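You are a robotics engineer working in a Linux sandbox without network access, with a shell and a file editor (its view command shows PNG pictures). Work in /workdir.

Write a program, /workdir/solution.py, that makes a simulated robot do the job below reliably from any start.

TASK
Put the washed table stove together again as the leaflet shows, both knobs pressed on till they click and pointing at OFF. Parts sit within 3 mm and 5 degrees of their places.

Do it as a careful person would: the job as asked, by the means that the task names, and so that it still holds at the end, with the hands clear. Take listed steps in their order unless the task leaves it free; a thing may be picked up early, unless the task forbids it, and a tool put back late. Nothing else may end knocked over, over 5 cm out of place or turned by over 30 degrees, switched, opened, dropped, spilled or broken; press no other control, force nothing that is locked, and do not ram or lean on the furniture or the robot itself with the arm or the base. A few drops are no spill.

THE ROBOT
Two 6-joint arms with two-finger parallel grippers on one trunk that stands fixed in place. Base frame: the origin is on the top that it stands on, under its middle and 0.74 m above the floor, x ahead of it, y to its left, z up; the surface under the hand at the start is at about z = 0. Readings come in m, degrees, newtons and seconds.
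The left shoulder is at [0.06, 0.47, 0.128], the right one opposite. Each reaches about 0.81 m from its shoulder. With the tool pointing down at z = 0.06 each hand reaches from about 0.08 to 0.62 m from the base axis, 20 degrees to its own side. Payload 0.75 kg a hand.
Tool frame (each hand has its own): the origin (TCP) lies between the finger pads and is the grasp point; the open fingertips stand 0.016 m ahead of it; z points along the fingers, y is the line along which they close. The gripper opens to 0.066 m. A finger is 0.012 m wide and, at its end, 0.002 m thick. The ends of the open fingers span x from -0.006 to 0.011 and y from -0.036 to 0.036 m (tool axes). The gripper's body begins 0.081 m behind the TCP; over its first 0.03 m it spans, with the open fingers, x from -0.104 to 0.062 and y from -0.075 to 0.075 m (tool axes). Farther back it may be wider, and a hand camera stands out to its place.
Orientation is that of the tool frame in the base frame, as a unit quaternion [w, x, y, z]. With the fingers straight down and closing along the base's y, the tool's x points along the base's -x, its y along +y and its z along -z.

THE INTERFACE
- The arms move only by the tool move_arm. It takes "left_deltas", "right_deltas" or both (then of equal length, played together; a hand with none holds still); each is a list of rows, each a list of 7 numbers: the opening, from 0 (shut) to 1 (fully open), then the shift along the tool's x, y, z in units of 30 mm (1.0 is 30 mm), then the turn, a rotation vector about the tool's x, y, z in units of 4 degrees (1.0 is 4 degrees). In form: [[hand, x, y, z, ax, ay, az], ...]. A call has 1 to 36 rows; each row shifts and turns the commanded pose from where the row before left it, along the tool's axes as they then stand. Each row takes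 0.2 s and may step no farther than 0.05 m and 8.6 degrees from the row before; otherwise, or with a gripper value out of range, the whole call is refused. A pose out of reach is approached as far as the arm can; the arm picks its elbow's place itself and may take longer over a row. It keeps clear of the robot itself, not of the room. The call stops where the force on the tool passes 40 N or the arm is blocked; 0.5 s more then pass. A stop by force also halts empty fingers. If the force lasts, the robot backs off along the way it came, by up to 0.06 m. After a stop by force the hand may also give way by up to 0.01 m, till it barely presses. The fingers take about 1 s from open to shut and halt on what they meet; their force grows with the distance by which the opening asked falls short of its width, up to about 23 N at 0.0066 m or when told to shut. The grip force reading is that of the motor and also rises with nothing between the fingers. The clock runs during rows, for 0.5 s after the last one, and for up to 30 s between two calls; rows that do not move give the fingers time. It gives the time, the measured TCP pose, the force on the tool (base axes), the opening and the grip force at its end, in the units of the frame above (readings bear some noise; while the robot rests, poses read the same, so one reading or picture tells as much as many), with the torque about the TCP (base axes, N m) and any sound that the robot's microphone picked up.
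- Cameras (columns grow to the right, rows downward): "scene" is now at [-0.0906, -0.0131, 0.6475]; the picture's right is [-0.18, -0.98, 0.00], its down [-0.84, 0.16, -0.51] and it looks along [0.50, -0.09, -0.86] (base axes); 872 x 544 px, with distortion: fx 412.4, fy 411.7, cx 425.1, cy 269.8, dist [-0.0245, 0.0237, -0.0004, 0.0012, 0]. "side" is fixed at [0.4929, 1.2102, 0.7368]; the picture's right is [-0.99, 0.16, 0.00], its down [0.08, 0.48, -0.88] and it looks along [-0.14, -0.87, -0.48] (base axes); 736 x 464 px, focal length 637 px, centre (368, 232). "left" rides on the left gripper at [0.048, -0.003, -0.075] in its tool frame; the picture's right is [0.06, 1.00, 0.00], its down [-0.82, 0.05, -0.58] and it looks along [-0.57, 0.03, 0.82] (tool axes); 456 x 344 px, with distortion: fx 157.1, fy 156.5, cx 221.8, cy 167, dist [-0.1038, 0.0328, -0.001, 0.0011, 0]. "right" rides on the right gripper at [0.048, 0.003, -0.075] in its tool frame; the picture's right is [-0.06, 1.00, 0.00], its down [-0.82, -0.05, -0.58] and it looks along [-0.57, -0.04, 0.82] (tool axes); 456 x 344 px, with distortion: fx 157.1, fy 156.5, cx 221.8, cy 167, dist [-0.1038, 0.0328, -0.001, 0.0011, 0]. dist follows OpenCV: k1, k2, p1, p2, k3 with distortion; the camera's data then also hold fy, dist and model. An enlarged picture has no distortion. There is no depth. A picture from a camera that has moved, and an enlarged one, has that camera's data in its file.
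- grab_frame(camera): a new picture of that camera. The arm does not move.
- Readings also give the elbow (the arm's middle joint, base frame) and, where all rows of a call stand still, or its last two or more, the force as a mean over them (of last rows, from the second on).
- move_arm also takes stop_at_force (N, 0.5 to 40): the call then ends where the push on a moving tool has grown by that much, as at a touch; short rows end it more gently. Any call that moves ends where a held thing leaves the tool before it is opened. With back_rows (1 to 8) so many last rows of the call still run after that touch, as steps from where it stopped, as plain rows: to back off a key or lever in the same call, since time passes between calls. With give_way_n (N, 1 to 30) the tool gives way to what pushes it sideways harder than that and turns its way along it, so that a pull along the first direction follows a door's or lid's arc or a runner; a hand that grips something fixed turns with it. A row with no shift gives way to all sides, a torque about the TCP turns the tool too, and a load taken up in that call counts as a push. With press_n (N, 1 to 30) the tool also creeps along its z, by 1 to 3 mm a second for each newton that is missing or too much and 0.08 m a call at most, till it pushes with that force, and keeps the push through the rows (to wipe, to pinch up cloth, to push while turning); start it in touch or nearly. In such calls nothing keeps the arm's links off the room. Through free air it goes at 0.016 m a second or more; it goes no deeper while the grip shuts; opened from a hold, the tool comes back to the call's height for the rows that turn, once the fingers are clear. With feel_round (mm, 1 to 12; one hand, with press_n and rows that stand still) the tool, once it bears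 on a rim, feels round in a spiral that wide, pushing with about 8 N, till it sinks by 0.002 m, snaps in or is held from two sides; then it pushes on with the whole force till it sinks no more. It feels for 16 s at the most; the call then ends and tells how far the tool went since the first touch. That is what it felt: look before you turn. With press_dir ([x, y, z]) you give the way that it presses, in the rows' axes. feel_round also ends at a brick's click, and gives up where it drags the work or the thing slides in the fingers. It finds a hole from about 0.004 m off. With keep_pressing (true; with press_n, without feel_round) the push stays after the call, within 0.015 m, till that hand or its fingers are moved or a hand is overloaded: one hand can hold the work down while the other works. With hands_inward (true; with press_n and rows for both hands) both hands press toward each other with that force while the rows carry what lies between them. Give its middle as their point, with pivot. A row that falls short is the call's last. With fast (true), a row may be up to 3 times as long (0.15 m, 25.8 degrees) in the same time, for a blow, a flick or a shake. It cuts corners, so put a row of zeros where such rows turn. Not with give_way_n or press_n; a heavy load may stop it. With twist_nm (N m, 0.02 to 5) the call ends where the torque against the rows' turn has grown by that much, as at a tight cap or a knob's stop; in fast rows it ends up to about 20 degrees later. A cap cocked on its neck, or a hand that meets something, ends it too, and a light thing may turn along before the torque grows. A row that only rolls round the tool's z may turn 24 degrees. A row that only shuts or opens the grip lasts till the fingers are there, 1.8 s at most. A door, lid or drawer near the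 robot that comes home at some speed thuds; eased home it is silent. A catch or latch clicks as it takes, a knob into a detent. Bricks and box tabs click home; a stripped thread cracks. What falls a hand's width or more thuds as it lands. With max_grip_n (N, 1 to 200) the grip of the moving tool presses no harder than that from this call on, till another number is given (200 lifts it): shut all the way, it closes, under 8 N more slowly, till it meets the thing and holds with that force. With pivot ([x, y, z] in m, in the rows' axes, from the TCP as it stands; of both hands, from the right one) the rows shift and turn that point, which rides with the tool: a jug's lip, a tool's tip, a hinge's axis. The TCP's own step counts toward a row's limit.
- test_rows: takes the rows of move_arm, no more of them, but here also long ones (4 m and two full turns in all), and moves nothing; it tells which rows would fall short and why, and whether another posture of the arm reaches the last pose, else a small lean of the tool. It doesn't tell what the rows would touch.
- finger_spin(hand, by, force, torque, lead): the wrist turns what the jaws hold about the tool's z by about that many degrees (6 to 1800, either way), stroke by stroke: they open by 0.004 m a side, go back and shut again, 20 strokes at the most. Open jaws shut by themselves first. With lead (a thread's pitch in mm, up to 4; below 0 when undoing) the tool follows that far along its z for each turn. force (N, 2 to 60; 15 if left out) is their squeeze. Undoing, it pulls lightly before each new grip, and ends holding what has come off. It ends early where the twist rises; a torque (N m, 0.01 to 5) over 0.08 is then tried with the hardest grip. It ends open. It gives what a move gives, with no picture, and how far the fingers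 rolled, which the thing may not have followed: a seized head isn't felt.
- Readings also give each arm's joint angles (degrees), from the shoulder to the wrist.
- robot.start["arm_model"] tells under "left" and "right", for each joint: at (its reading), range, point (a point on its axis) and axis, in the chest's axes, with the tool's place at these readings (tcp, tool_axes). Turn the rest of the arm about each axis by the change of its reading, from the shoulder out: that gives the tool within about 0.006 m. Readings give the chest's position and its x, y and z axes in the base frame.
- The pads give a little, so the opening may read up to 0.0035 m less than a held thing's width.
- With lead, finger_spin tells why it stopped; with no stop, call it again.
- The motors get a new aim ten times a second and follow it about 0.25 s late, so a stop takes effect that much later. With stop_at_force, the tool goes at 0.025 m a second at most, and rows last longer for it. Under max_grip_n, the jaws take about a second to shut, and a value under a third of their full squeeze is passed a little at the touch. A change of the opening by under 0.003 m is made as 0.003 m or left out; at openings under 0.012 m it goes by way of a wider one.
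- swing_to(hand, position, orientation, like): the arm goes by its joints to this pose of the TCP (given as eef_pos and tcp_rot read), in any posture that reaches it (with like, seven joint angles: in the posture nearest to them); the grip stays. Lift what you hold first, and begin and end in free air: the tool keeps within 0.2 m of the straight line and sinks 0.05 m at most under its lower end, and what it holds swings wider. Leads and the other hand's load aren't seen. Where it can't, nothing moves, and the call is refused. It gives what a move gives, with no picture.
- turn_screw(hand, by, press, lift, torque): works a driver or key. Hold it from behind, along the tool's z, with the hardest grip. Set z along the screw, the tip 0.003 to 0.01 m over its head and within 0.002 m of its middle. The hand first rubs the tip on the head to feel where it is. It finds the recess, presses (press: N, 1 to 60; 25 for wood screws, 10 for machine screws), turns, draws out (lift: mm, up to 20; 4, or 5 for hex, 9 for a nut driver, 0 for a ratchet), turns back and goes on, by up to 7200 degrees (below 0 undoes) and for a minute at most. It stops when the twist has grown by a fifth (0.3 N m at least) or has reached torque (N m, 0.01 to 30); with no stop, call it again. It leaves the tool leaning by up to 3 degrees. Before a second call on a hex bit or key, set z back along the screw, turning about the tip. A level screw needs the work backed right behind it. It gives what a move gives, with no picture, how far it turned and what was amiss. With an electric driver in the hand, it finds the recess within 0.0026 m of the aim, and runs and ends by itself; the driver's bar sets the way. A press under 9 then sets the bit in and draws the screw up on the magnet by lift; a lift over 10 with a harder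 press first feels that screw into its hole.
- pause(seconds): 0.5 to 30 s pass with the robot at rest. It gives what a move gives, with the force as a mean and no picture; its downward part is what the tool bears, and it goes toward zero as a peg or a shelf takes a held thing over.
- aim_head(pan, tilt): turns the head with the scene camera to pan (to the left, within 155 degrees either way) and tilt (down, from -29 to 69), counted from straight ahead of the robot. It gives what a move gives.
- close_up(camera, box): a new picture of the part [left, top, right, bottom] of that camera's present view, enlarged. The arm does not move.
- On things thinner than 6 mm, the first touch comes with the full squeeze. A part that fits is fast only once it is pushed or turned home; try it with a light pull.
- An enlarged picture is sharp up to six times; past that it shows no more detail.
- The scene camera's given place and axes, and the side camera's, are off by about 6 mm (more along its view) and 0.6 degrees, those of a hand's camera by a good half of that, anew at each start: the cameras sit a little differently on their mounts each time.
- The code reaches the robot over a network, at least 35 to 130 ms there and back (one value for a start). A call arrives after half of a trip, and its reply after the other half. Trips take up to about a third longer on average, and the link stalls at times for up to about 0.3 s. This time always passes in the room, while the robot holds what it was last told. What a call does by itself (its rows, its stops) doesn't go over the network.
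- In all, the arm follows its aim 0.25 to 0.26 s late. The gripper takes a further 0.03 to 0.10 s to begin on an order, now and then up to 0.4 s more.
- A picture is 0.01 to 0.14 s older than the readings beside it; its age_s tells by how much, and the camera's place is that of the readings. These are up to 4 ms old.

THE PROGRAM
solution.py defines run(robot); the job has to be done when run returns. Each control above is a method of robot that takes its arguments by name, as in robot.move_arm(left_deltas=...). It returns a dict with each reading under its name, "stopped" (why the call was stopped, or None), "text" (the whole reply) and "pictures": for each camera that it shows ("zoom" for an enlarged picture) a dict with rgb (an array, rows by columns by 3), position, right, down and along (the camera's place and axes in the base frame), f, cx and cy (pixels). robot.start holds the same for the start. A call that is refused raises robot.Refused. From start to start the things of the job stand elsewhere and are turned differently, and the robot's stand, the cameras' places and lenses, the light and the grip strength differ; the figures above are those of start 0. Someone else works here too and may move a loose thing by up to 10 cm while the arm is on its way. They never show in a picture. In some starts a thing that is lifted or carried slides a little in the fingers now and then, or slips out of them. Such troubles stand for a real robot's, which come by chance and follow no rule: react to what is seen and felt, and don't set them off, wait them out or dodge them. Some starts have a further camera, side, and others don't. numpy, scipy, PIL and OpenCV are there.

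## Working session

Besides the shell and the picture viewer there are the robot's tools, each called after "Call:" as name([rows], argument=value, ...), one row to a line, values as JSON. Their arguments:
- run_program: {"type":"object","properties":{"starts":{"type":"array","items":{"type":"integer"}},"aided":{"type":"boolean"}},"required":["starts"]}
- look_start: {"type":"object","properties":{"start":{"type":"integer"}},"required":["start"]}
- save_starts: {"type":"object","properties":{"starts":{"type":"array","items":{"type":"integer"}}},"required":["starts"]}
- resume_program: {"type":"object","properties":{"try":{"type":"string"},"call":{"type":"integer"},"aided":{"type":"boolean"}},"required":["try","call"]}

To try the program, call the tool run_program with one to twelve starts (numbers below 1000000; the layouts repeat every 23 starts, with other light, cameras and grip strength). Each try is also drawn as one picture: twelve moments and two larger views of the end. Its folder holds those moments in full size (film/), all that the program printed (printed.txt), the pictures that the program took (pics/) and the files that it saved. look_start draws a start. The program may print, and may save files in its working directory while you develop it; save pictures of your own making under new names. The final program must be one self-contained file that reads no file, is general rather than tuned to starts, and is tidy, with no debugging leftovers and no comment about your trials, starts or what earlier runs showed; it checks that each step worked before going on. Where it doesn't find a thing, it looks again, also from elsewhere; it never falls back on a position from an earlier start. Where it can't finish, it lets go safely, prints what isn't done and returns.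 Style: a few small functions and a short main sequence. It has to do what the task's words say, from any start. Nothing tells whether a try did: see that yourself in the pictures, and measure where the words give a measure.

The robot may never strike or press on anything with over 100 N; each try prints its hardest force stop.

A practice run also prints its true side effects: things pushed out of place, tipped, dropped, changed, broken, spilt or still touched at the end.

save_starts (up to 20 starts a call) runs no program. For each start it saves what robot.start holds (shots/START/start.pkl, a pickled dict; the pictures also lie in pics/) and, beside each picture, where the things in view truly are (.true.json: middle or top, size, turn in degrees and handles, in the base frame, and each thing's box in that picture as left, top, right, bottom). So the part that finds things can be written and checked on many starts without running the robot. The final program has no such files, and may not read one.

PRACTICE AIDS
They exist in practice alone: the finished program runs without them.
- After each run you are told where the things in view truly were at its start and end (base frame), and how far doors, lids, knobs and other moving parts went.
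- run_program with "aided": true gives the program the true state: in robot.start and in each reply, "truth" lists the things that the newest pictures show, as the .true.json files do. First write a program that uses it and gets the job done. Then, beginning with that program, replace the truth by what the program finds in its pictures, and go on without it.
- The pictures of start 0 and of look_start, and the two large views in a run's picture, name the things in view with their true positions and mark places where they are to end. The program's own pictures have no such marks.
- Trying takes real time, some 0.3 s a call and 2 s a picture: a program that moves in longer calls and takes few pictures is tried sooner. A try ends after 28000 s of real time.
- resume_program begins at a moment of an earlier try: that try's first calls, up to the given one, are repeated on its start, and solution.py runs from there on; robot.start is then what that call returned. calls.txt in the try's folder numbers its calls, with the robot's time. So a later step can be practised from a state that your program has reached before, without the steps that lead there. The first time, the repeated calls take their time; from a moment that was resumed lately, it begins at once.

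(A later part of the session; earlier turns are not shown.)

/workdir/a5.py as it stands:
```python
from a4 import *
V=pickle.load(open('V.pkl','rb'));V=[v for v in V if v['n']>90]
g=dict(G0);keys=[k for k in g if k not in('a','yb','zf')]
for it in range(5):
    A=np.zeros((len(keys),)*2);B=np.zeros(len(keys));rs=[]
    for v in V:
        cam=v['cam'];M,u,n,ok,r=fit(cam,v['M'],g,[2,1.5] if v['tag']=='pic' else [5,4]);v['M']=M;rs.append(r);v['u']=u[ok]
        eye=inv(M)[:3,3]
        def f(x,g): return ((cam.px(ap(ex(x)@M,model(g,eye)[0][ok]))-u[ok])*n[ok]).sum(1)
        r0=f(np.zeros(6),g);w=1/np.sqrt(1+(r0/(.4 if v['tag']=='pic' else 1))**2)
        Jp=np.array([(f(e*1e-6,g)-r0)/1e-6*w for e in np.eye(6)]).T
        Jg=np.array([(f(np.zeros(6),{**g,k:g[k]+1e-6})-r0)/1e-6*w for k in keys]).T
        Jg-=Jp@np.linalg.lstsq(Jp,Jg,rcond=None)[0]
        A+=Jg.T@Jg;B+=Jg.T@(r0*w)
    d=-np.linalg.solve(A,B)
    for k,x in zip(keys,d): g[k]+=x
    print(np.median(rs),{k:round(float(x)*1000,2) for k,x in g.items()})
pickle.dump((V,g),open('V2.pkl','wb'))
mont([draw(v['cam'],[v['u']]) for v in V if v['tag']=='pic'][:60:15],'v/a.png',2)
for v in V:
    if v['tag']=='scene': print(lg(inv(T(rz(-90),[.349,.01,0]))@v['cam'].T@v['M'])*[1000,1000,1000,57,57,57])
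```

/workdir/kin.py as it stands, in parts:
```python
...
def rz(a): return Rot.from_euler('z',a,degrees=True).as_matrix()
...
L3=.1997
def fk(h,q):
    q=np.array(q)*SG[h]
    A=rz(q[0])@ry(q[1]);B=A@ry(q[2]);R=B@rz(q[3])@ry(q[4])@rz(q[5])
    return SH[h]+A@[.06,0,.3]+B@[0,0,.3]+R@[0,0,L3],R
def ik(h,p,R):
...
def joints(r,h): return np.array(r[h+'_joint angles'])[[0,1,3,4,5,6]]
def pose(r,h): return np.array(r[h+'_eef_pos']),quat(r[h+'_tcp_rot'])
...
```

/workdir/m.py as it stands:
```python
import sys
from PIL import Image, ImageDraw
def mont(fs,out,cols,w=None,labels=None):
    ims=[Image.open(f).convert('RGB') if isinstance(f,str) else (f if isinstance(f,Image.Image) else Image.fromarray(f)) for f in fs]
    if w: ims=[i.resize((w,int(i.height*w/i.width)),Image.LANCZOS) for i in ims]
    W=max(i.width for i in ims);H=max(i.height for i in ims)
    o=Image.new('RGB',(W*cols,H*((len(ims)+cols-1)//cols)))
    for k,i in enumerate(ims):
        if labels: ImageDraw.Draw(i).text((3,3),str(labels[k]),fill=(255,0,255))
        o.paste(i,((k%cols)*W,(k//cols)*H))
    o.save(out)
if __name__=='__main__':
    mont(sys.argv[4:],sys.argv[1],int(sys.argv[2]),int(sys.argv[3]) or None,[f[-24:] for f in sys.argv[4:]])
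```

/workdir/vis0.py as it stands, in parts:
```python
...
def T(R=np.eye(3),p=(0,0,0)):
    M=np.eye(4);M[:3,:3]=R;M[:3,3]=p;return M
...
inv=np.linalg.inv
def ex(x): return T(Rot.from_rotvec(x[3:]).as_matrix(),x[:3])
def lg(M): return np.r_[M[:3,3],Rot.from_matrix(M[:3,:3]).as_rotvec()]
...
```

View /workdir/v/a.png

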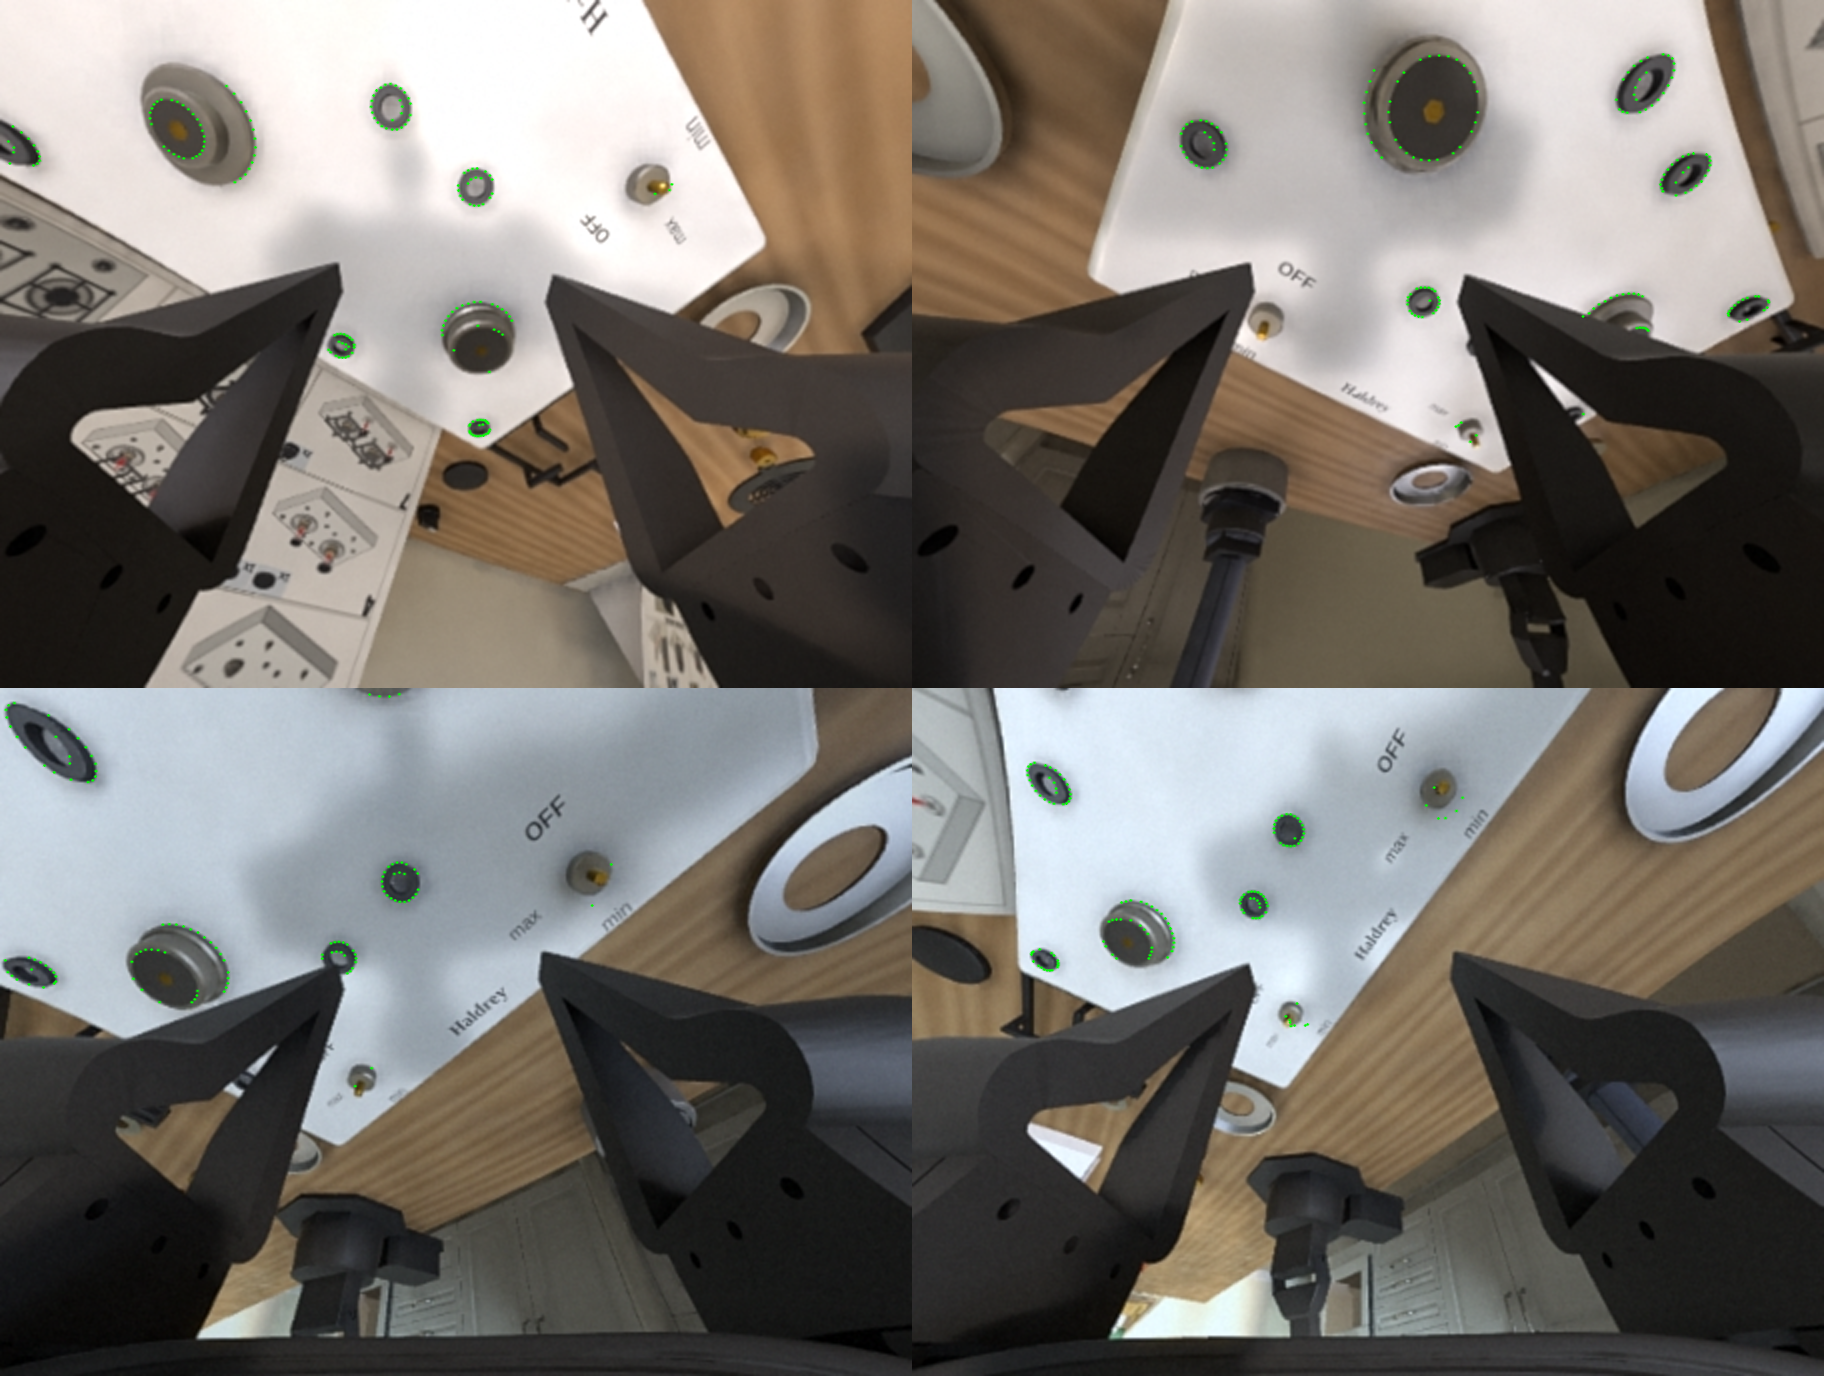

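```bash
cd /workdir; sed -i "s/^G0=.*/G0=dict(a=.093,b=.066,yb=.043,zs=.004,ro=.009,ri=.0048,zb=.018,rl=.017,rs=.011,ys=-.087,zc=.008,rc=.0098,rf=.0247,zf=.003)/; s/^Z0=.*/Z0=.06/" a4.py; python3 a4.py runs/004_start1 runs/004_start24 >/dev/null; python3 a5.py | tail -7
cat > a6.py <<'E'
from vis0 import *
V,g=pickle.load(open('V2.pkl','rb'))
S=T(rz(-90),[.349,.01,0])
for run in sorted({v['run'] for v in V}):
  for h in('left','right'):
    W=[v for v in V if v['run']==run and v['h']==h and v['tag']=='pic' and v['n']>110]
    D=[]
    for v in W:
        p,R=pose(v['last']['r'],h);Tr=T(R,p);C=inv(Tr)@v['cam'].T;Ct=S@inv(v['M'])
        D.append((ik(h,p,R),Tr,C,Ct,joints(v['last']['r'],h)-ik(h,*v['last']['cmd'])))
    print(run,h,len(D),lg(D[0][2]))
    if run.endswith('t1'):
      for q,Tr,C,Ct,lag in D[:14]:
        Tt=Ct@inv(C);print(q.round(0),(Tt[:3,3]-Tr[:3,3])*1000,Rot.from_matrix(Tt[:3,:3]@Tr[:3,:3].T).as_rotvec(degrees=True),'tool',lg(inv(Tr)@Tt)*[1e3,1e3,1e3,57.3,57.3,57.3])
    def tq(q):
        p,R=fk(h,q);w=p-R[:,2]*L3;c=w+R[:,2]*.1
        out=[]
        for i in range(6):
            e=np.zeros(6);e[i]=.01;p2,R2=fk(h,q+e);out.append(-((p2-R2[:,2]*.1)[2]-c[2])/np.radians(.01))
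        return np.array(out)
    for name,use in(('mount+stove',[]),('+offs',[0]),('+offs+sag',[0,1]),('+offs+lash',[0,2]),('+all',[0,1,2])):
        def res(x,pr=True):
            o=[]
            for q,Tr,C,Ct,lag in D:
                lagc=np.clip((lag-[0,1.2,.3,0,.25,0])/[.12,.8,.6,.15,.35,.22],-1,1)
                dq=x[12:18]*(0 in use)+x[18:24]*tq(q)/.3*(1 in use)+x[24:30]*lagc*(2 in use)
                p,R=fk(h,q+dq);E=inv(ex(x[6:12]*[1e-3,1e-3,1e-3,.01745,.01745,.01745])@Ct@inv(C))@T(R,p)@C@ex(x[:6]*[1e-3,1e-3,1e-3,.01745,.01745,.01745])@inv(C)
                o.append(lg(E)*[1e3,1e3,1e3,57.3*3,57.3*3,57.3*3])
            return np.r_[np.ravel(o),x/np.r_[3,3,3,.4,.4,.4,2,2,2,.01,.01,.3,[3]*18]*.5] if pr else np.array(o)/[1,1,1,3,3,3]
        s=least_squares(res,np.zeros(30))
        print('%12s'%name,'rms',res(s.x,False).std(0),'\n      mount',s.x[:6],'stove',s.x[6:12],'\n      off',s.x[12:18],'sag',s.x[18:24],'lash',s.x[24:]) if name in('+all','+offs') else print('%12s'%name,'rms',res(s.x,False).std(0))
E
python3 a6.py
```

```text
[ 7.31 -9.03  7.69  0.29 -0.10 -0.44]
[ 7.49 -9.10  7.70  0.19 -0.13 -0.44]
[ 7.51 -9.16  7.71  0.19 -0.13 -0.45]
[ 7.35 -8.96  7.75  0.39 -0.08 -0.42]
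[-6.23 -8.83  9.21 -0.06  0.08  0.59]
[-6.13 -8.73  8.87 -0.07  0.05  0.57]
[-6.17 -8.96  9.16 -0.07  0.09  0.59]
runs/004_start1 left 25 [ 0.05 -0.00 -0.07 -0.49 -0.46  1.46]
[ 56.00  36.00  49.00   0.00  96.00  96.00] [ 5.88  1.79 -0.69] [-1.14  1.12 -2.14] tool [-5.67 -2.39  0.64  0.17  1.55  2.17]
[ 57.00  39.00  45.00   0.00  97.00  97.00] [ 6.43  1.77 -0.64] [-1.20  1.18 -2.16] tool [-6.07 -2.79  0.57  0.17  1.60  2.21]
[62.00 31.00 70.00 -0.00 82.00 29.00] [ 5.79  0.44 -0.84] [-1.29  1.20 -1.61] tool [-4.70  3.43  0.75  1.67  0.30  1.68]
[ 63.00  18.00  71.00  -0.00  83.00 -64.00] [ 3.63  0.27 -0.24] [-1.12  0.95 -1.95] tool [ 2.43  2.68  0.44  0.18 -1.70  1.75]
[58.00 28.00 58.00 -0.00 95.00 31.00] [ 5.38  0.12 -1.05] [-1.17  0.83 -2.05] tool [-4.76  2.52  1.04  1.40  0.18  2.06]
[62.00 18.00 82.00 -0.00 62.00  1.00] [ 5.60  0.76 -0.45] [-0.88  0.26 -1.43] tool [-1.84  5.26  1.01  1.05 -0.63  1.17]
[51.00 37.00 51.00 -0.00 93.00 69.00] [ 6.72  1.53 -0.96] [-1.42  1.03 -2.09] tool [-6.86 -0.63  0.94  1.03  1.38  2.11]
[ 55.00  34.00  51.00  -0.00  97.00 -23.00] [ 5.30 -0.41 -0.92] [-1.48  1.08 -2.12] tool [-1.50  5.12  0.80  1.28 -1.20  2.18]
[68.00 19.00 65.00 -0.00 78.00  8.00] [ 5.15 -0.01  0.02] [-0.85  0.36 -1.95] tool [-2.47  4.49  0.55  1.27 -0.49  1.67]
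[69.00 19.00 64.00 -0.00 79.00  9.00] [ 4.56  0.32 -0.70] [-0.82  0.13 -2.00] tool [-1.70  4.15  1.10  1.12 -0.56  1.76]
[ 51.00  22.00  73.00  -0.00  88.00 -93.00] [ 3.07  0.34 -1.26] [-1.64  0.98 -1.85] tool [ 2.69  1.57  1.19 -0.75 -1.67  1.93]
[60.00 38.00 48.00  0.00 94.00 -7.00] [ 5.88 -0.36 -0.56] [-1.29  1.04 -2.03] tool [-2.58  5.29  0.61  1.49 -0.79  2.01]
[54.00 22.00 82.00 -0.00 78.00 61.00] [ 6.00  1.43 -0.97] [-1.28  1.02 -1.52] tool [-6.15  0.64  0.91  1.13  1.11  1.58]
[54.00 21.00 82.00 -0.00 79.00 61.00] [ 5.67  0.77 -0.92] [-1.27  0.86 -1.55] tool [-5.73  0.00  0.85  1.13  0.97  1.59]
 mount+stove rms [ 0.32  0.38  0.24  0.67  1.11  0.25]
       +offs rms [ 0.30  0.25  0.23  0.08  0.07  0.05] 
      mount [-0.27  1.38 -0.15 -0.14  0.06  0.10] stove [-1.64 -2.12  1.09 -0.00  0.00  0.24] 
      off [-0.95 -0.06  0.26  1.64 -0.64 -2.64] sag [ 0.00  0.00  0.00  0.00  0.00  0.00] lash [ 0.00  0.00  0.00  0.00  0.00  0.00]
   +offs+sag rms [ 0.27  0.23  0.20  0.07  0.07  0.05]
  +offs+lash rms [ 0.27  0.24  0.22  0.08  0.08  0.05]
        +all rms [ 0.24  0.21  0.19  0.07  0.07  0.05] 
      mount [-0.22  1.30  0.02 -0.14  0.08  0.05] stove [-1.88 -1.88  1.25  0.00  0.00  0.31] 
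      off [ 1.21  0.32  0.21 -1.47 -0.91  0.24] sag [ 0.38  0.14 -0.05 -0.54 -0.04  0.50] lash [-0.01  0.01  0.03  0.00  0.01  0.00]
runs/004_start1 right 27 [ 0.05  0.00 -0.07 -0.47 -0.50  1.58]
[ 56.00  28.00  71.00   0.00  82.00  66.00] [ 2.28  6.02  3.45] [ 1.42 -1.25  0.88] tool [-1.15  6.27 -3.57 -1.61 -0.99 -0.88]
[ 55.00  28.00  72.00   0.00  81.00  65.00] [ 2.40  5.85  3.21] [ 1.38 -1.23  0.82] tool [-1.25  6.12 -3.35 -1.58 -0.97 -0.82]
[ 56.00  24.00  72.00  -0.00  86.00 -37.00] [ 1.05  3.69  3.34] [ 1.20 -0.78  0.83] tool [-3.52 -1.21 -3.46  0.87 -1.13 -0.83]
[ 57.00  28.00  63.00   0.00  89.00  64.00] [ 1.89  6.08  3.68] [ 1.31 -1.23  0.79] tool [-1.13  6.31 -3.61 -1.45 -1.05 -0.79]
[62.00 37.00 47.00  0.00 97.00 -8.00] [ 0.07  4.27  3.67] [ 1.46 -0.70  0.84] tool [-3.99  1.37 -3.74  0.19 -1.60 -0.84]
[ 62.00  34.00  56.00  -0.00  93.00 -74.00] [ 1.02  3.08  3.46] [ 1.17 -0.75  0.78] tool [-1.36 -2.78 -3.59  1.37 -0.24 -0.78]
[ 62.00  33.00  56.00  -0.00  92.00 -74.00] [ 1.01  2.99  3.34] [ 1.17 -0.75  0.79] tool [-1.33 -2.79 -3.41  1.38 -0.26 -0.78]
[ 62.00  21.00  65.00   0.00  79.00  32.00] [-0.40  4.93  5.13] [ 1.47 -1.15  0.82] tool [-3.06  5.13 -3.89 -0.90 -1.61 -0.89]
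[ 60.00  16.00  74.00   0.00  91.00 -72.00] [ 1.65  2.75  3.78] [ 1.14 -0.70  0.82] tool [-0.90 -2.96 -3.88  1.29 -0.34 -0.83]
[ 56.00  31.00  56.00   0.00  83.00  80.00] [ 2.30  5.40  5.23] [ 1.25 -1.37  0.78] tool [-0.03  6.70 -4.12 -1.72 -0.60 -0.85]
[56.00 28.00 62.00 -0.00 80.00 80.00] [ 2.26  5.44  5.12] [ 1.24 -1.40  0.76] tool [ 0.05  6.70 -4.00 -1.73 -0.62 -0.82]
[ 58.00  40.00  39.00   0.00 102.00 -64.00] [ 0.90  2.54  3.24] [ 1.27 -0.81  0.81] tool [-1.68 -2.04 -3.29  1.36 -0.63 -0.82]
[ 55.00  39.00  42.00  -0.00 102.00  26.00] [ 1.30  5.52  3.45] [ 1.36 -1.00  0.77] tool [-3.71  4.10 -3.67 -0.67 -1.56 -0.76]
[ 64.00   8.00  97.00   0.00  55.00  85.00] [ 1.35  5.38  6.07] [ 1.40 -1.29  0.80] tool [ 0.51  7.25 -3.84 -1.79 -0.41 -0.95]
 mount+stove rms [ 0.44  0.32  0.69  1.24  0.48  0.05]
       +offs rms [ 0.16  0.20  0.26  0.07  0.04  0.03] 
      mount [ 1.48  1.03 -2.90 -0.10  0.19  0.09] stove [ 0.25  0.47  0.25 -0.00 -0.00  0.06] 
      off [ 0.14  0.05 -0.22 -0.23 -1.41 -0.71] sag [ 0.00  0.00  0.00  0.00  0.00  0.00] lash [ 0.00  0.00  0.00  0.00  0.00  0.00]
   +offs+sag rms [ 0.16  0.19  0.26  0.07  0.04  0.03]
  +offs+lash rms [ 0.16  0.20  0.25  0.07  0.04  0.03]
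        +all rms [ 0.16  0.20  0.24  0.07  0.04  0.03] 
      mount [ 1.48  0.98 -2.83 -0.09  0.19  0.09] stove [ 0.28  0.44  0.17 -0.00 -0.00  0.06] 
      off [ 0.49  0.06 -0.08 -0.22 -1.43 -0.45] sag [ 0.06  0.00  0.03  0.00 -0.00  0.05] lash [ 0.00 -0.01 -0.01 -0.01 -0.01 -0.01]
runs/004_start24 left 26 [ 0.05 -0.00 -0.07 -0.49 -0.46  1.46]
 mount+stove rms [ 0.26  0.37  0.25  0.69  1.18  0.25]
       +offs rms [ 0.21  0.26  0.23  0.07  0.08  0.06] 
      mount [ 0.34 -1.42 -1.43 -0.06  0.07  0.09] stove [-1.65 -0.85  1.10  0.00  0.00  0.28] 
      off [-0.89 -0.12  0.23  1.72 -0.51 -2.29] sag [ 0.00  0.00  0.00  0.00  0.00  0.00] lash [ 0.00  0.00  0.00  0.00  0.00  0.00]
   +offs+sag rms [ 0.19  0.24  0.21  0.05  0.07  0.06]
  +offs+lash rms [ 0.20  0.26  0.22  0.08  0.08  0.06]
        +all rms [ 0.19  0.23  0.20  0.05  0.07  0.06] 
      mount [ 0.38 -1.27 -1.58 -0.06  0.09  0.05] stove [-1.90 -0.94  1.48  0.00  0.00  0.34] 
      off [ 1.12  0.24  0.15 -2.06 -1.46 -0.10] sag [ 0.35  0.11 -0.04 -0.66 -0.16  0.38] lash [-0.00  0.01  0.02  0.02  0.03  0.02]
runs/004_start24 right 28 [ 0.05  0.00 -0.07 -0.47 -0.50  1.58]
 mount+stove rms [ 0.47  0.36  0.71  1.19  0.43  0.04]
       +offs rms [ 0.20  0.19  0.22  0.06  0.04  0.03] 
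      mount [-0.24 -3.36  1.25  0.13  0.07  0.04] stove [ 0.39  0.06  0.94 -0.00  0.00  0.07] 
      off [ 0.14  0.18 -0.34 -0.13 -1.37 -0.42] sag [ 0.00  0.00  0.00  0.00  0.00  0.00] lash [ 0.00  0.00  0.00  0.00  0.00  0.00]
   +offs+sag rms [ 0.19  0.19  0.22  0.06  0.04  0.03]
  +offs+lash rms [ 0.19  0.19  0.21  0.06  0.04  0.03]
        +all rms [ 0.19  0.18  0.21  0.06  0.04  0.03] 
      mount [-0.22 -3.25  1.11  0.13  0.07  0.05] stove [ 0.38 -0.01  1.13 -0.00  0.00  0.06] 
      off [ 0.56  0.10 -0.18 -0.10 -1.82 -0.31] sag [ 0.07 -0.01  0.03  0.00 -0.08  0.02] lash [ 0.00 -0.00  0.02  0.01  0.01 -0.00]
```

```bash
mkdir -p /workdir/src; cd /workdir/src; cat > 10_geometry.py <<'E'
"""Put the washed table stove together in the order of its leaflet.

The head camera finds the stove and the parts by their outlines. Each hand learns its true pose
from the stove's sockets, then measures every part before the grasp, in the fingers and on its seat.
Lengths are in metres, angles in degrees; poses are 4 x 4 matrices.
"""
import itertools
from dataclasses import dataclass

import cv2
import numpy as np
from numpy.linalg import inv, norm
from scipy.optimize import least_squares
from scipy.spatial.transform import Rotation

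MM = 0.001
UP = np.array([0.0, 0.0, 1.0])


class Trouble(Exception):
    """A step did not work out; it may be tried again."""


# ---------------------------------------------------------------- poses

def shift(x=0.0, y=0.0, z=0.0):
    pose = np.eye(4)
    pose[:3, 3] = x, y, z
    return pose


def turn(axis, angle):
    i, j = {"x": (1, 2), "y": (2, 0), "z": (0, 1)}[axis]
    c, s = np.cos(np.radians(angle)), np.sin(np.radians(angle))
    pose = np.eye(4)
    pose[i, i], pose[i, j], pose[j, i], pose[j, j] = c, -s, s, c
    return pose


def twist(vector):
    """The pose(s) of six numbers: a shift in millimetres and a rotation vector in degrees."""
    vector = np.asarray(vector, float)
    pose = np.zeros(vector.shape[:-1] + (4, 4))
    pose[..., :3, :3] = Rotation.from_rotvec(vector[..., 3:], degrees=True).as_matrix()
    pose[..., :3, 3], pose[..., 3, 3] = vector[..., :3] * MM, 1
    return pose


def untwist(pose):
    angles = Rotation.from_matrix(pose[..., :3, :3]).as_rotvec(degrees=True)
    return np.concatenate([pose[..., :3, 3] / MM, angles], -1)


def carry(pose, points):
    return points @ np.swapaxes(pose[..., :3, :3], -1, -2) + pose[..., None, :3, 3]


def unit(vectors):
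    return vectors / (norm(vectors, axis=-1, keepdims=True) + 1e-12)


def heading(pose):
    return np.degrees(np.arctan2(pose[1, 0], pose[0, 0]))


def tilt(pose):
    return np.degrees(np.arccos(np.clip(pose[2, 2], -1, 1)))


def level(pose, z):
    return shift(pose[0, 3], pose[1, 3], z) @ turn("z", heading(pose))


def wrap(angle, period=360):
    return (angle + period / 2) % period - period / 2


def grid(*axes):
    return np.stack(np.meshgrid(*axes, indexing="ij"), -1).reshape(-1, len(axes))


E
cat > 20_shapes.py <<'E'
# ---------------------------------------------------------------- shapes

DARK, ANY, BRIGHT = 1, 0, -1


def edge_rows(points, along, face_a, face_b, radius, tone):
    """Samples of an edge between two faces that is rounded by radius, one row each."""
    vectors = np.broadcast_arrays(points, along, face_a, face_b)
    return np.column_stack([*vectors, np.tile([radius, tone], (len(points), 1))])


def straight_edges(centre, half, radius, tone, axes):
    rows, eye = [], np.eye(3)
    for k, a, b in itertools.product(axes, (-1, 1), (-1, 1)):
        count = int(np.ceil(2 * half[k] / (3 * MM)))
        steps = (np.arange(count) + 0.5) / max(count, 1) * 2 - 1
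        face_a, face_b = a * eye[k - 1], b * eye[k - 2]
        points = centre + (face_a + face_b) * (half - radius) + np.outer(steps, eye[k] * half)
        rows.append(edge_rows(points, eye[k], face_a, face_b, radius, tone))
    return np.vstack(rows)


def block(centre, size, tone=ANY, radius=0.0):
    """A box with rounded edges (in millimetres): its edges and its distance function."""
    centre, half, radius = np.multiply(centre, MM), np.multiply(size, MM / 2), radius * MM

    def distance(points):
        out = np.abs(points - centre) - half + radius
        return norm(np.maximum(out, 0), axis=-1) + np.minimum(out.max(-1), 0) - radius

    return straight_edges(centre, half, radius, tone, [k for k in range(3) if size[k] > 2]), distance


def lathe(section, at=(0, 0, 0), tone=ANY, radius=0.0):
    """A turned body with a convex section of (r, z) corners, anticlockwise, in millimetres."""
    section, at, radius = np.multiply(section, MM), np.multiply(at, MM), radius * MM
    sides = np.roll(section, -1, 0) - section
    normals = unit(sides[:, ::-1] * [1, -1])
    rows = []
    for corner, side, a, b in zip(section, sides, np.roll(normals, 1, 0), normals):
        if corner[0] > 0:
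            core = corner - radius * (a + b) / (1 + a @ b)
            angles = np.linspace(0, 2 * np.pi, int(20 + corner[0] / MM * 1.2), endpoint=False)
            out = np.column_stack([np.cos(angles), np.sin(angles), 0 * angles])
            rows.append(edge_rows(at + out * core[0] + UP * core[1], np.cross(UP, out),
                                  out * a[0] + UP * a[1], out * b[0] + UP * b[1], radius, tone))
        if b[0] > 0.999 and side[1] > 5 * MM:
            half = np.array([corner[0], corner[0], side[1] / 2 - radius])
            rows.append(straight_edges(at + UP * (corner[1] + side[1] / 2), half, corner[0], tone, [2]))
    walls = (section[:, 0] > 0) | (sides[:, 0] != 0)
    normals, limits = normals[walls], (normals * section).sum(1)[walls]

    def distance(points):
        local = points - at
        flat = np.stack([np.hypot(local[..., 0], local[..., 1]), local[..., 2]], -1)
        return (flat @ normals.T - limits).max(-1) + 0.3 * radius

    return np.vstack(rows), distance


def tube(inner, outer, low, high, at=(0, 0, 0), tone=ANY, radius=0.0):
    return lathe([(inner, low), (outer, low), (outer, high), (inner, high)], at, tone, radius)


class Shape:
    """A rigid thing made of pieces; its origin is the middle of its foot."""

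    def __init__(self, *pieces):
        self.edges = np.vstack([edges for edges, _ in pieces])
        self.solids = [distance for _, distance in pieces]
        self.reach = (norm(self.edges[:, :2], axis=1) + self.edges[:, 12]).max()
        self.height = self.edges[:, 2].max()

    def distance(self, points):
        return np.min([solid(points) for solid in self.solids], axis=0)

    def hides(self, points, eye):
        """Which of the points it hides from the eye."""
        steps = np.r_[0.7, 1.5:12:1.5, 12:60:3, 60:150:5] * MM
        rays = points[:, None] + steps[:, None] * unit(eye - points)[:, None]
        near = (norm(rays[..., :2], axis=-1) < self.reach) & (rays[..., 2] < self.height + 3 * MM)
        inside = np.zeros(near.shape, bool)
        inside[near] = self.distance(rays[near]) < -0.25 * MM
        return inside.any(1)

    def outline(self, eye):
        """The edges seen from the eye: points, directions along and out of them, and tones."""
        core, along, a, b, radius, tone = np.split(self.edges, [3, 6, 9, 12, 13], axis=1)
        sight = eye - core
        front_a, front_b = (a * sight).sum(1) > 0, (b * sight).sum(1) > 0
        out = unit(np.cross(along, sight))
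        out *= np.where((out * (a + b)).sum(1, keepdims=True) > 0, 1, -1)
        crease = front_a & front_b & (radius[:, 0] == 0) & (tone[:, 0] == ANY)
        seen = np.flatnonzero((front_a != front_b) | crease)
        points = core + out * radius
        seen = seen[~self.hides(points[seen], eye)]
        return points[seen], along[seen], out[seen], tone[seen, 0]


E
cat > 25_things.py <<'E'
TOP = 60
BURNERS = [(-93, 43, TOP), (93, 43, TOP)]
SPINDLES = [(-93, -87, TOP), (93, -87, TOP)]
LEGS = list(itertools.product((-66, 66), repeat=2))


def stove_shape():
    pieces = []
    for (x, y, z), stub, spindle in zip(BURNERS, (21, 15), SPINDLES):
        pieces += [tube(4.8, 9, 0, 4, (x + dx, y + dy, z), DARK) for dx, dy in LEGS]
        pieces += [tube(0, 24.7, 0, 4, (x, y, z), DARK), tube(0, stub, 4, 17.8, (x, y, z), DARK, 3),
                   tube(0, stub - 4, 17.8, 18, (x, y, z), DARK),
                   tube(0, 9.8, 0, 7, spindle, DARK), tube(0, 3, 7, 20, spindle, ANY, 1.5)]
    return Shape(*pieces)


STOVE = stove_shape()


E
cat > 30_view.py <<'E'
# ---------------------------------------------------------------- pictures

def camera_pose(picture):
    pose = shift(*picture["position"])
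    axes = np.column_stack([picture["right"], picture["down"], picture["along"]])
    pose[:3, :3] = Rotation.from_matrix(axes).as_matrix()
    return pose


def zoom_box(lens, points):
    """The part of a camera's whole picture that holds the points (given in its own axes)."""
    height, width = lens["rgb"].shape[:2]
    flat = np.clip(points[:, :2] / np.maximum(points[:, 2:], 0.02), -1.6, 1.6)
    r2 = (flat ** 2).sum(1, keepdims=True)
    k1, k2 = lens.get("dist", (0, 0))[:2]
    pixels = flat * (1 + k1 * r2 + k2 * r2 ** 2) * lens["f"] + [lens["cx"], lens["cy"]]
    size = np.array([width, height]) * np.clip((np.ptp(pixels, axis=0) / [width, height]).max(), 0.18, 0.9)
    corner = np.clip((pixels.min(0) + pixels.max(0) - size) / 2, 0, [width, height] - size)
    return [int(v) for v in (*corner, *(corner + size))]


class View:
    """An enlarged (so undistorted) picture, its camera's pose, and the things that block it."""

    def __init__(self, picture, pose, screens=()):
        self.pose, self.screens = pose, list(screens)
        self.focal, self.centre = picture["f"], np.array([picture["cx"], picture["cy"]])
        self.size = np.array(picture["rgb"].shape[1::-1])
        self.colour = cv2.GaussianBlur(picture["rgb"].astype(np.float32), (0, 0), 0.8)
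        self.shade = np.log(self.colour + 30)
        self.maps = {}

    def pixels(self, pose, points):
        local = carry(inv(self.pose) @ pose, points)
        return local[..., :2] / np.maximum(local[..., 2:], 0.01) * self.focal + self.centre

    def shows(self, pixels, margin=3):
        return ((pixels > margin) & (pixels < self.size - 1 - margin)).all(-1)

    def scale(self, pose):
        """Pixels to a millimetre at that place."""
        return self.focal * MM / norm(pose[:3, 3] - self.pose[:3, 3])

    @staticmethod
    def sample(image, pixels):
        return cv2.remap(image, pixels.astype(np.float32), None, cv2.INTER_LINEAR)

    def normals(self, pose, points, along, out):
        """Pixels of edge points, and the unit vectors across the edges that point outward."""
        pixels = self.pixels(pose, points)
        across = unit(self.pixels(pose, points + along * 0.1 * MM) - pixels)[..., ::-1] * [1, -1]
        outward = self.pixels(pose, points + out * 0.1 * MM) - pixels
        return pixels, across * np.sign((across * outward).sum(-1, keepdims=True))

    def outline(self, shape, pose):
        """The shape's edges that lie open to this view."""
        eye = self.pose[None, :3, 3]
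        edges = shape.outline(carry(inv(pose), eye)[0])
        seen = self.shows(self.pixels(pose, edges[0]))
        for screen, place in self.screens:
            seen[seen] = ~screen.hides(carry(inv(place) @ pose, edges[0][seen]), carry(inv(place), eye)[0])
        return [column[seen] for column in edges]

    def edge_map(self, blur):
        """Edge directions with and without their sign, evened out in strength and spread by blur."""
        blur = 2 ** (round(2 * np.log2(max(blur, 1))) / 2)
        if blur not in self.maps:
            shade = cv2.GaussianBlur(self.shade, (0, 0), 0.5 + blur / 5)
            gx, gy = (cv2.Sobel(shade, -1, *order) * (1 + blur / 5) / 8 for order in ((1, 0), (0, 1)))
            power = (gx * gx + gy * gy).mean(2) + 0.03 ** 2
            layers = [gx.mean(2) / np.sqrt(power), gy.mean(2) / np.sqrt(power),
                      (gx * gx - gy * gy).mean(2) / power, (2 * gx * gy).mean(2) / power]
            self.maps[blur] = cv2.GaussianBlur(np.dstack(layers), (0, 0), blur)
        return self.maps[blur]

    def scores(self, edges, pose, guesses, blur):
        """How well the edges of a thing near pose match the picture at each guessed pose."""
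        points, along, out, tone = (column[::len(edges[0]) // 150 + 1] for column in edges)
        nx, ny = self.normals(pose, points, along, out)[1].T
        weights = np.column_stack([nx * tone, ny * tone, (nx * nx - ny * ny) * (tone == ANY),
                                   2 * nx * ny * (tone == ANY)])
        found = self.sample(self.edge_map(blur), self.pixels(guesses, points))
        return np.einsum("hnk,nk->h", found, weights) / len(points)

    def nearest_edges(self, pixels, across, tone, window):
        """For each expected edge: how far across the picture shows it, and whether it does."""
        steps = np.arange(-window - 1.5, window + 1.6, 0.5)
        strip = self.sample(self.shade, pixels[:, None] + steps[:, None] * across[:, None])
        change = strip[:, 4:] - strip[:, :-4]
        strength = np.where(tone[:, None] == ANY, norm(change, axis=2) / 3 ** 0.5, change.mean(2) * tone[:, None])
        steps, before, at, after = steps[3:-3], strength[:, :-2], strength[:, 1:-1], strength[:, 2:]
        peaks = (at >= before) & (at > after) & (at > 0.04)
        best = (peaks * np.sqrt(np.abs(at)) * np.exp(-0.5 * (steps / window) ** 2)).argmax(1)
        before, at, after, found = (v[np.arange(len(best)), best] for v in (before, at, after, peaks))
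        return steps[best] + 0.25 * (before - after) / np.minimum(before - 2 * at + after, -1e-6), found


@dataclass
class Match:
    pose: np.ndarray
    share: float
    count: int


def hunt(view, shape, pose, spread):
    """A coarse search round pose; spread is its doubt in the shape's own axes (see twist)."""
    edges = view.outline(shape, pose)
    if len(edges[0]) < 12:
        return pose
    random, best, spread = np.random.default_rng(0), np.zeros((1, 6)), np.array(spread, float)
    doubt = max(*spread[:3], *np.radians(spread[3:]) * shape.reach / MM) * view.scale(pose)
    for stage, count in enumerate((1500, 500, 400, 300, 300)):
        trials = np.vstack([best, best[np.arange(count) % len(best)]
                            + random.normal(size=(count, 6)) * spread * 0.55 ** stage])
        scores = view.scores(edges, pose, pose @ twist(trials), min(doubt / 3, 6) * 0.7 ** stage)
        best = trials[np.argsort(-scores)[:8]]
    return pose @ twist(best[0])


def refine(view, shape, pose, spread, prior=None):
    """Lay the shape's outline onto the picture's edges, staying within spread of the prior pose."""
    prior, spread = pose if prior is None else prior, np.maximum(spread, 1e-3)
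    vector, share, count = untwist(inv(prior) @ pose), 0.0, 0
    for step, window in enumerate((5, 4, 3, 2, 2, 2)):
        if step % 3 == 0:
            points, along, out, tone = view.outline(shape, pose)
        if len(points) < 12:
            break
        pixels, across = view.normals(pose, points, along, out)
        gaps, found = view.nearest_edges(pixels, across, tone, window)
        slopes = ((view.pixels(prior @ twist(vector + np.eye(6) * 0.01), points) - pixels) * across).sum(2).T / 0.01
        change = np.zeros(6)
        for _ in range(4):
            weights = found / (1 + ((gaps - slopes @ change) / (window / 4)) ** 2)
            change = np.linalg.solve(slopes.T * weights @ slopes + np.diag(spread ** -2),
                                     slopes.T @ (weights * gaps) - vector / spread ** 2)
        vector = vector + change
        pose = prior @ twist(vector)
        count = int((found & (np.abs(gaps - slopes @ change) < 1)).sum())
        share = count / len(points)
    return Match(pose, share, count)


def fit(view, shape, pose, spread):
    return refine(view, shape, hunt(view, shape, pose, spread), spread, pose)


E
cat > 40_arm.py <<'E'
# ---------------------------------------------------------------- arms

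UPPER_ARM, FOREARM, HAND = (0.06, 0.0, 0.3), 0.3, 0.1997
JOINT_LOW = np.array([-170, -95, 30, -100, 12, -171])
JOINT_HIGH = np.array([170, 66, 168, 100, 121, 171])
SLACK = np.array([0.12, 0.7, 0.5, 0.1, 0.25, 0.2])
OPEN = 0.066


class Arm:
    """One arm: its kinematics as calibrated against the stove, its moves and its camera.

    Joint friction leaves each joint short of its command by SLACK, so the command leads the
    goal by that much the way the joint goes, plus the sag that was last measured.
    """

    def __init__(self, robot, side):
        self.robot, self.side = robot, side
        self.shoulder = np.array([0.06, 0.47 if side == "left" else -0.47, 0.128])
        self.lens = robot.start["pictures"][side]
        self.offsets, self.origin, self.sightings = np.zeros(6), np.eye(4), []
        self.sag, self.way, self.opening = np.array([0, -1.0, -0.3, 0, -0.25, 0]), np.zeros(6), OPEN
        self.read(robot.start)
        self.command = self.joints
        self.mount = self.given_mount = inv(self.forward(self.joints)) @ camera_pose(self.lens)

    def links(self, q):
        """The frames of the elbow, the wrist and the tool."""
        elbow = shift(*self.shoulder) @ turn("z", q[0]) @ turn("y", q[1]) @ shift(*UPPER_ARM)
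        wrist = elbow @ turn("y", q[2]) @ shift(z=FOREARM) @ turn("z", q[3])
        return elbow, wrist, wrist @ turn("y", q[4]) @ turn("z", q[5]) @ shift(z=HAND)

    def forward(self, q):
        return self.links(q)[2]

    def inverse(self, tool):
        wrist = tool[:3, 3] - HAND * tool[:3, 2] - self.shoulder
        upper, span = norm(UPPER_ARM), norm(wrist)
        bend = np.arccos(np.clip((span ** 2 - upper ** 2 - FOREARM ** 2) / (2 * upper * FOREARM), -1, 1))
        lift = np.arctan2(FOREARM * np.sin(bend), upper + FOREARM * np.cos(bend))
        crank = np.arctan2(UPPER_ARM[0], UPPER_ARM[2])
        q = np.degrees([np.arctan2(wrist[1], wrist[0]),
                        np.arctan2(norm(wrist[:2]), wrist[2]) - lift - crank, bend + crank])
        m = (turn("z", q[0]) @ turn("y", q[1] + q[2])).T[:3, :3] @ tool[:3, :3]
        return np.r_[q, np.degrees([np.arctan2(m[1, 2], m[0, 2]), np.arccos(np.clip(m[2, 2], -1, 1)),
                                    np.arctan2(m[2, 1], -m[2, 0])])]

    def tool_at(self, q):
        return self.origin @ self.forward(q + self.offsets)

    def joints_for(self, tool):
        return self.inverse(inv(self.origin) @ tool) - self.offsets

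    @property
    def tool(self):
        return self.tool_at(self.joints)

    def read(self, reply):
        tool = shift(*reply[self.side + "_eef_pos"])
        tool[:3, :3] = Rotation.from_quat(np.roll(reply[self.side + "_tcp_rot"], -1)).as_matrix()
        self.joints, self.width, self.reply = self.inverse(tool), reply[self.side + "_grip_width"], reply

    def rows(self, commands):
        poses = [self.forward(q) for q in (self.command, *commands)]
        steps = [untwist(inv(a) @ b) / [30, 30, 30, 4, 4, 4] for a, b in zip(poses, poses[1:])]
        return [[self.opening / OPEN, *map(float, step)] for step in steps]

    def send(self, rows, **options):
        self.read(self.robot.move_arm(**{self.side + "_deltas": rows}, **options))
        return self.reply

    def follow(self, path, free=True):
        """Go along a path of joint angles; after a move through free air the sag is measured anew."""
        commands, last = [], self.joints
        for q in path:
            way = np.where(np.abs(q - last) > 0.04, np.sign(q - last), self.way)
            if not commands and np.any(way != self.way):
                commands.append(last + self.sag + SLACK * way)
            commands.append(q + self.sag + SLACK * way)
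            self.way, last = way, q
        commands += [commands[-1]] * 2
        for first in range(0, len(commands), 36):
            batch = commands[first:first + 36]
            stopped = self.send(self.rows(batch))["stopped"]
            self.command = batch[-1]
            if stopped or norm(self.forward(self.command)[:3, 3] - self.forward(self.joints)[:3, 3]) > 0.06:
                self.command = self.joints + self.sag
                raise Trouble(f"the {self.side} arm was held up ({stopped})")
        if free:
            self.sag = self.command - self.joints - SLACK * self.way

    def sweep(self, start, end, step=0.03):
        """Joint angles evenly spaced from start to end."""
        poses = np.array([self.forward(q) for q in np.linspace(start, end, 9)])
        moves = untwist(inv(poses[:-1]) @ poses[1:])
        count = 8 * max(norm(moves[:, :3], axis=1).max() * MM / step, norm(moves[:, 3:], axis=1).max() / 6.5)
        return list(np.linspace(start, end, int(count) + 2)[1:])

    def line(self, start, goal, step=0.01):
        """Joint angles that take the tool straight from the start pose to the goal."""
        move = untwist(inv(start) @ goal)
        count = int(max(norm(move[:3]) * MM / step, norm(move[3:]) / 4)) + 1
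        return [self.joints_for(start @ twist(move * k / count)) for k in range(1, count + 1)]

    def glide(self, goal, step=0.01, free=True):
        self.follow(self.line(self.tool, goal, step), free)

    def settle(self, goal, within=0.4, height=1.5, tries=6):
        """Go to the goal and correct until the tool is within so many millimetres of it."""
        for _ in range(tries):
            self.glide(goal)
            miss = (self.tool - goal)[:3, 3] / MM
            if norm(miss[:2]) < within and abs(miss[2]) < height and norm(untwist(inv(goal) @ self.tool)[3:]) < 0.6:
                break

    def anchor(self):
        """Make the robot's command a known one again, in free air."""
        self.command, self.way = self.joints + np.clip(self.sag, -1.5, 1.5), np.zeros(6)
        tool = self.forward(self.command)
        quaternion = np.roll(Rotation.from_matrix(tool[:3, :3]).as_quat(), 1)
        self.read(self.robot.swing_to(hand=self.side, position=tool[:3, 3].tolist(), orientation=quaternion.tolist()))

    def grip(self, opening):
        self.opening = float(np.clip(opening, 0, OPEN))
        self.send(self.rows([self.command] * 3))

    def look(self, points):
        """An enlarged picture of the points from the hand's camera."""
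        box = zoom_box(self.lens, carry(inv(self.tool @ self.mount), points))
        self.read(self.robot.close_up(camera=self.side, box=box))
        return View(self.reply["pictures"]["zoom"], self.tool @ self.mount, [(fingers(self.width), self.tool)])

    def calibrate(self, camera):
        """Take in the camera's true pose and fit the joint offsets, its mount and the arm's base."""
        self.sightings.append((self.joints, camera))
        doubt = np.r_[[1.5] * 6, 3, 3, 3, 0.3, 0.3, 0.3, 8, 8, 1, 0.1, 0.1, 0.6]

        def misses(x):
            self.offsets, self.mount, self.origin = x[:6], self.given_mount @ twist(x[6:12]), twist(x[12:])
            errors = untwist(np.array([inv(seen) @ self.tool_at(q) @ self.mount for q, seen in self.sightings]))
            return np.r_[(errors / [0.4, 0.4, 0.4, 0.12, 0.12, 0.12]).ravel(), x / doubt]

        misses(least_squares(misses, np.zeros(18), x_scale=doubt, loss="soft_l1", f_scale=2).x)


def fingers(width):
    """The two fingers in the tool's axes, as a stack of boxes each."""
    half = width / MM / 2
    return Shape(*[block((2, side * (half + thick / 2 - 1), z), (wide, thick + 2, 12))
                   for side in (-1, 1) for z, wide, thick in FINGER])


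FINGER = [(11, 18, 8), (0, 22, 14), (-12, 26, 20), (-24, 30, 30), (-36, 34, 42), (-48, 38, 46), (-60, 42, 46)]
E
cd ..; cat > build.sh <<'E'
#!/bin/bash
# build.sh [test main]  -> solution.py
cd /workdir; cat src/[0-9]*.py "$@" > solution.py; python3 -m py_compile solution.py
E
chmod +x build.sh
cat > rec.py <<'E'

import pickle, time, traceback
class Rec:
    """dev only: records every call"""
    def __init__(s, robot):
        s._r=robot; s.start=robot.start; s.Refused=robot.Refused; s.log=[('start',{},robot.start)]; s.truth={}
        s.note(robot.start)
    def note(s, r):
        s.last_truth=r.get('truth',[])
    def __getattr__(s, name):
        def call(**k):
            try: r=getattr(s._r,name)(**k)
            except s.Refused as e:
                s.log.append((name,k,('refused',str(e)))); raise
            s.log.append((name,k,r)); s.note(r); return r
        return call
    def save(s, **extra):
        pickle.dump((s.log,extra),open('log.pkl','wb'))
def truth_pose(t, z=None):
    P=shift(t['centre'][0],t['centre'][1],t['foot_top_z'][0] if z is None else z)@turn('z',t['yaw'])
    return P@shift(y=-.009) if t['name']=='table stove' else P
np.set_printoptions(precision=2,suppress=True,linewidth=170,floatmode='fixed',sign=' ')
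def down(x,y,z,yaw,lean=0): return shift(x,y,z)@turn('z',yaw)@turn('y',180-lean)
E
cat > t1.py <<'E'
def run(robot):
    robot=Rec(robot); views=[]
    try: main(robot,views)
    finally: robot.save(views=views)
def main(robot,views):
    truth=robot.start['truth']
    S=truth_pose([t for t in truth if t['name']=='table stove'][0])
    arms=[Arm(robot,s) for s in('left','right')]
    for a in arms:
        a.anchor(); a.follow(a.sweep(a.joints,a.joints_for(down(.3,a.shoulder[1],.3,0))))
    for a in arms:
        sg=np.sign(a.shoulder[1])
        for k,(r,z,dy,lean) in enumerate([(.42,.2,0,0),(.45,.17,70,0),(.45,.17,-70,0),(.5,.18,0,20),(.5,.15,140,0),(.48,.16,-30,-10)]):
            d=S[:2,3]-a.shoulder[:2];az=np.degrees(np.arctan2(d[1],d[0]));p=a.shoulder[:2]+unit(d)*r
            a.follow(a.sweep(a.joints,a.joints_for(down(*p,z,az+dy*sg,lean))))
            v=a.look(carry(S,STOVE.edges[:,:3]))
            t0=time.time()
            m=fit(v,STOVE,S,[8,8,5,2,2,2.5] if k==0 else [3,3,2,1,1,1])
            cam=S@inv(m.pose)@v.pose
            print(a.side,k,untwist(inv(S)@m.pose),round(m.share,2),m.count,round(time.time()-t0,2),v.focal)
            a.calibrate(cam)
            views.append(dict(name='table stove',pic=a.reply['pictures']['zoom'],pose=cam,q=a.joints,side=a.side,obj=S,tool=a.tool,width=a.width))
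        print('off',a.offsets,'mount',untwist(inv(a.given_mount)@a.mount),'origin',untwist(a.origin))
        for t in truth:
            if t['name'] in('table stove','leaflet','thumb nut','lamp lens') or t['centre'][1]*sg<0: continue
            P=truth_pose(t);d=P[:2,3]-a.shoulder[:2];az=np.degrees(np.arctan2(d[1],d[0]))
            if norm(d)>.57: continue
            big=t['size'][0]>.1
            for dy,back,z in((0,-.02,.1),(-60*sg,.04,.1)):
                G=down(*P[:2,3],z+.02*big,az+dy)@shift(x=back)
                q=a.joints_for(G)
                if (q<JOINT_LOW).any() or (q>JOINT_HIGH).any(): continue
                a.follow(a.sweep(a.joints,a.joints_for(shift(z=.03)@G)))
                es=[]
                for i in range(4):
                    a.glide(G);es.append((a.tool-G)[:3,3]/MM)
                print(t['name'],*es,untwist(inv(G)@a.tool)[3:],'sag',a.sag)
                h=t['size'][0]*.62
                v=a.look(carry(P,grid([-h,h],[-h,h],[0,t['size'][2]])))
                views.append(dict(name=t['name'],pic=a.reply['pictures']['zoom'],pose=v.pose,q=a.joints,side=a.side,obj=P,tool=a.tool,width=a.width))
        a.follow(a.sweep(a.joints,a.joints_for(down(*(S[:2,3]+[0,.05*sg]),.15,-60*sg))))
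        for w in(.066,.03,.008):
            a.grip(w);a.grip(w);print(w,a.width)
            v=a.look(carry(a.tool,grid([-.02,.03],[-.045,.045],[-.02,.02])))
            views.append(dict(name='fingers',pic=a.reply['pictures']['zoom'],pose=v.pose,q=a.joints,side=a.side,obj=a.tool,tool=a.tool,width=a.width))
        a.grip(OPEN)
        a.follow(a.sweep(a.joints,a.joints_for(down(.3,a.shoulder[1],.3,0))))
E
./build.sh rec.py t1.py
```

```text
(no output)
```

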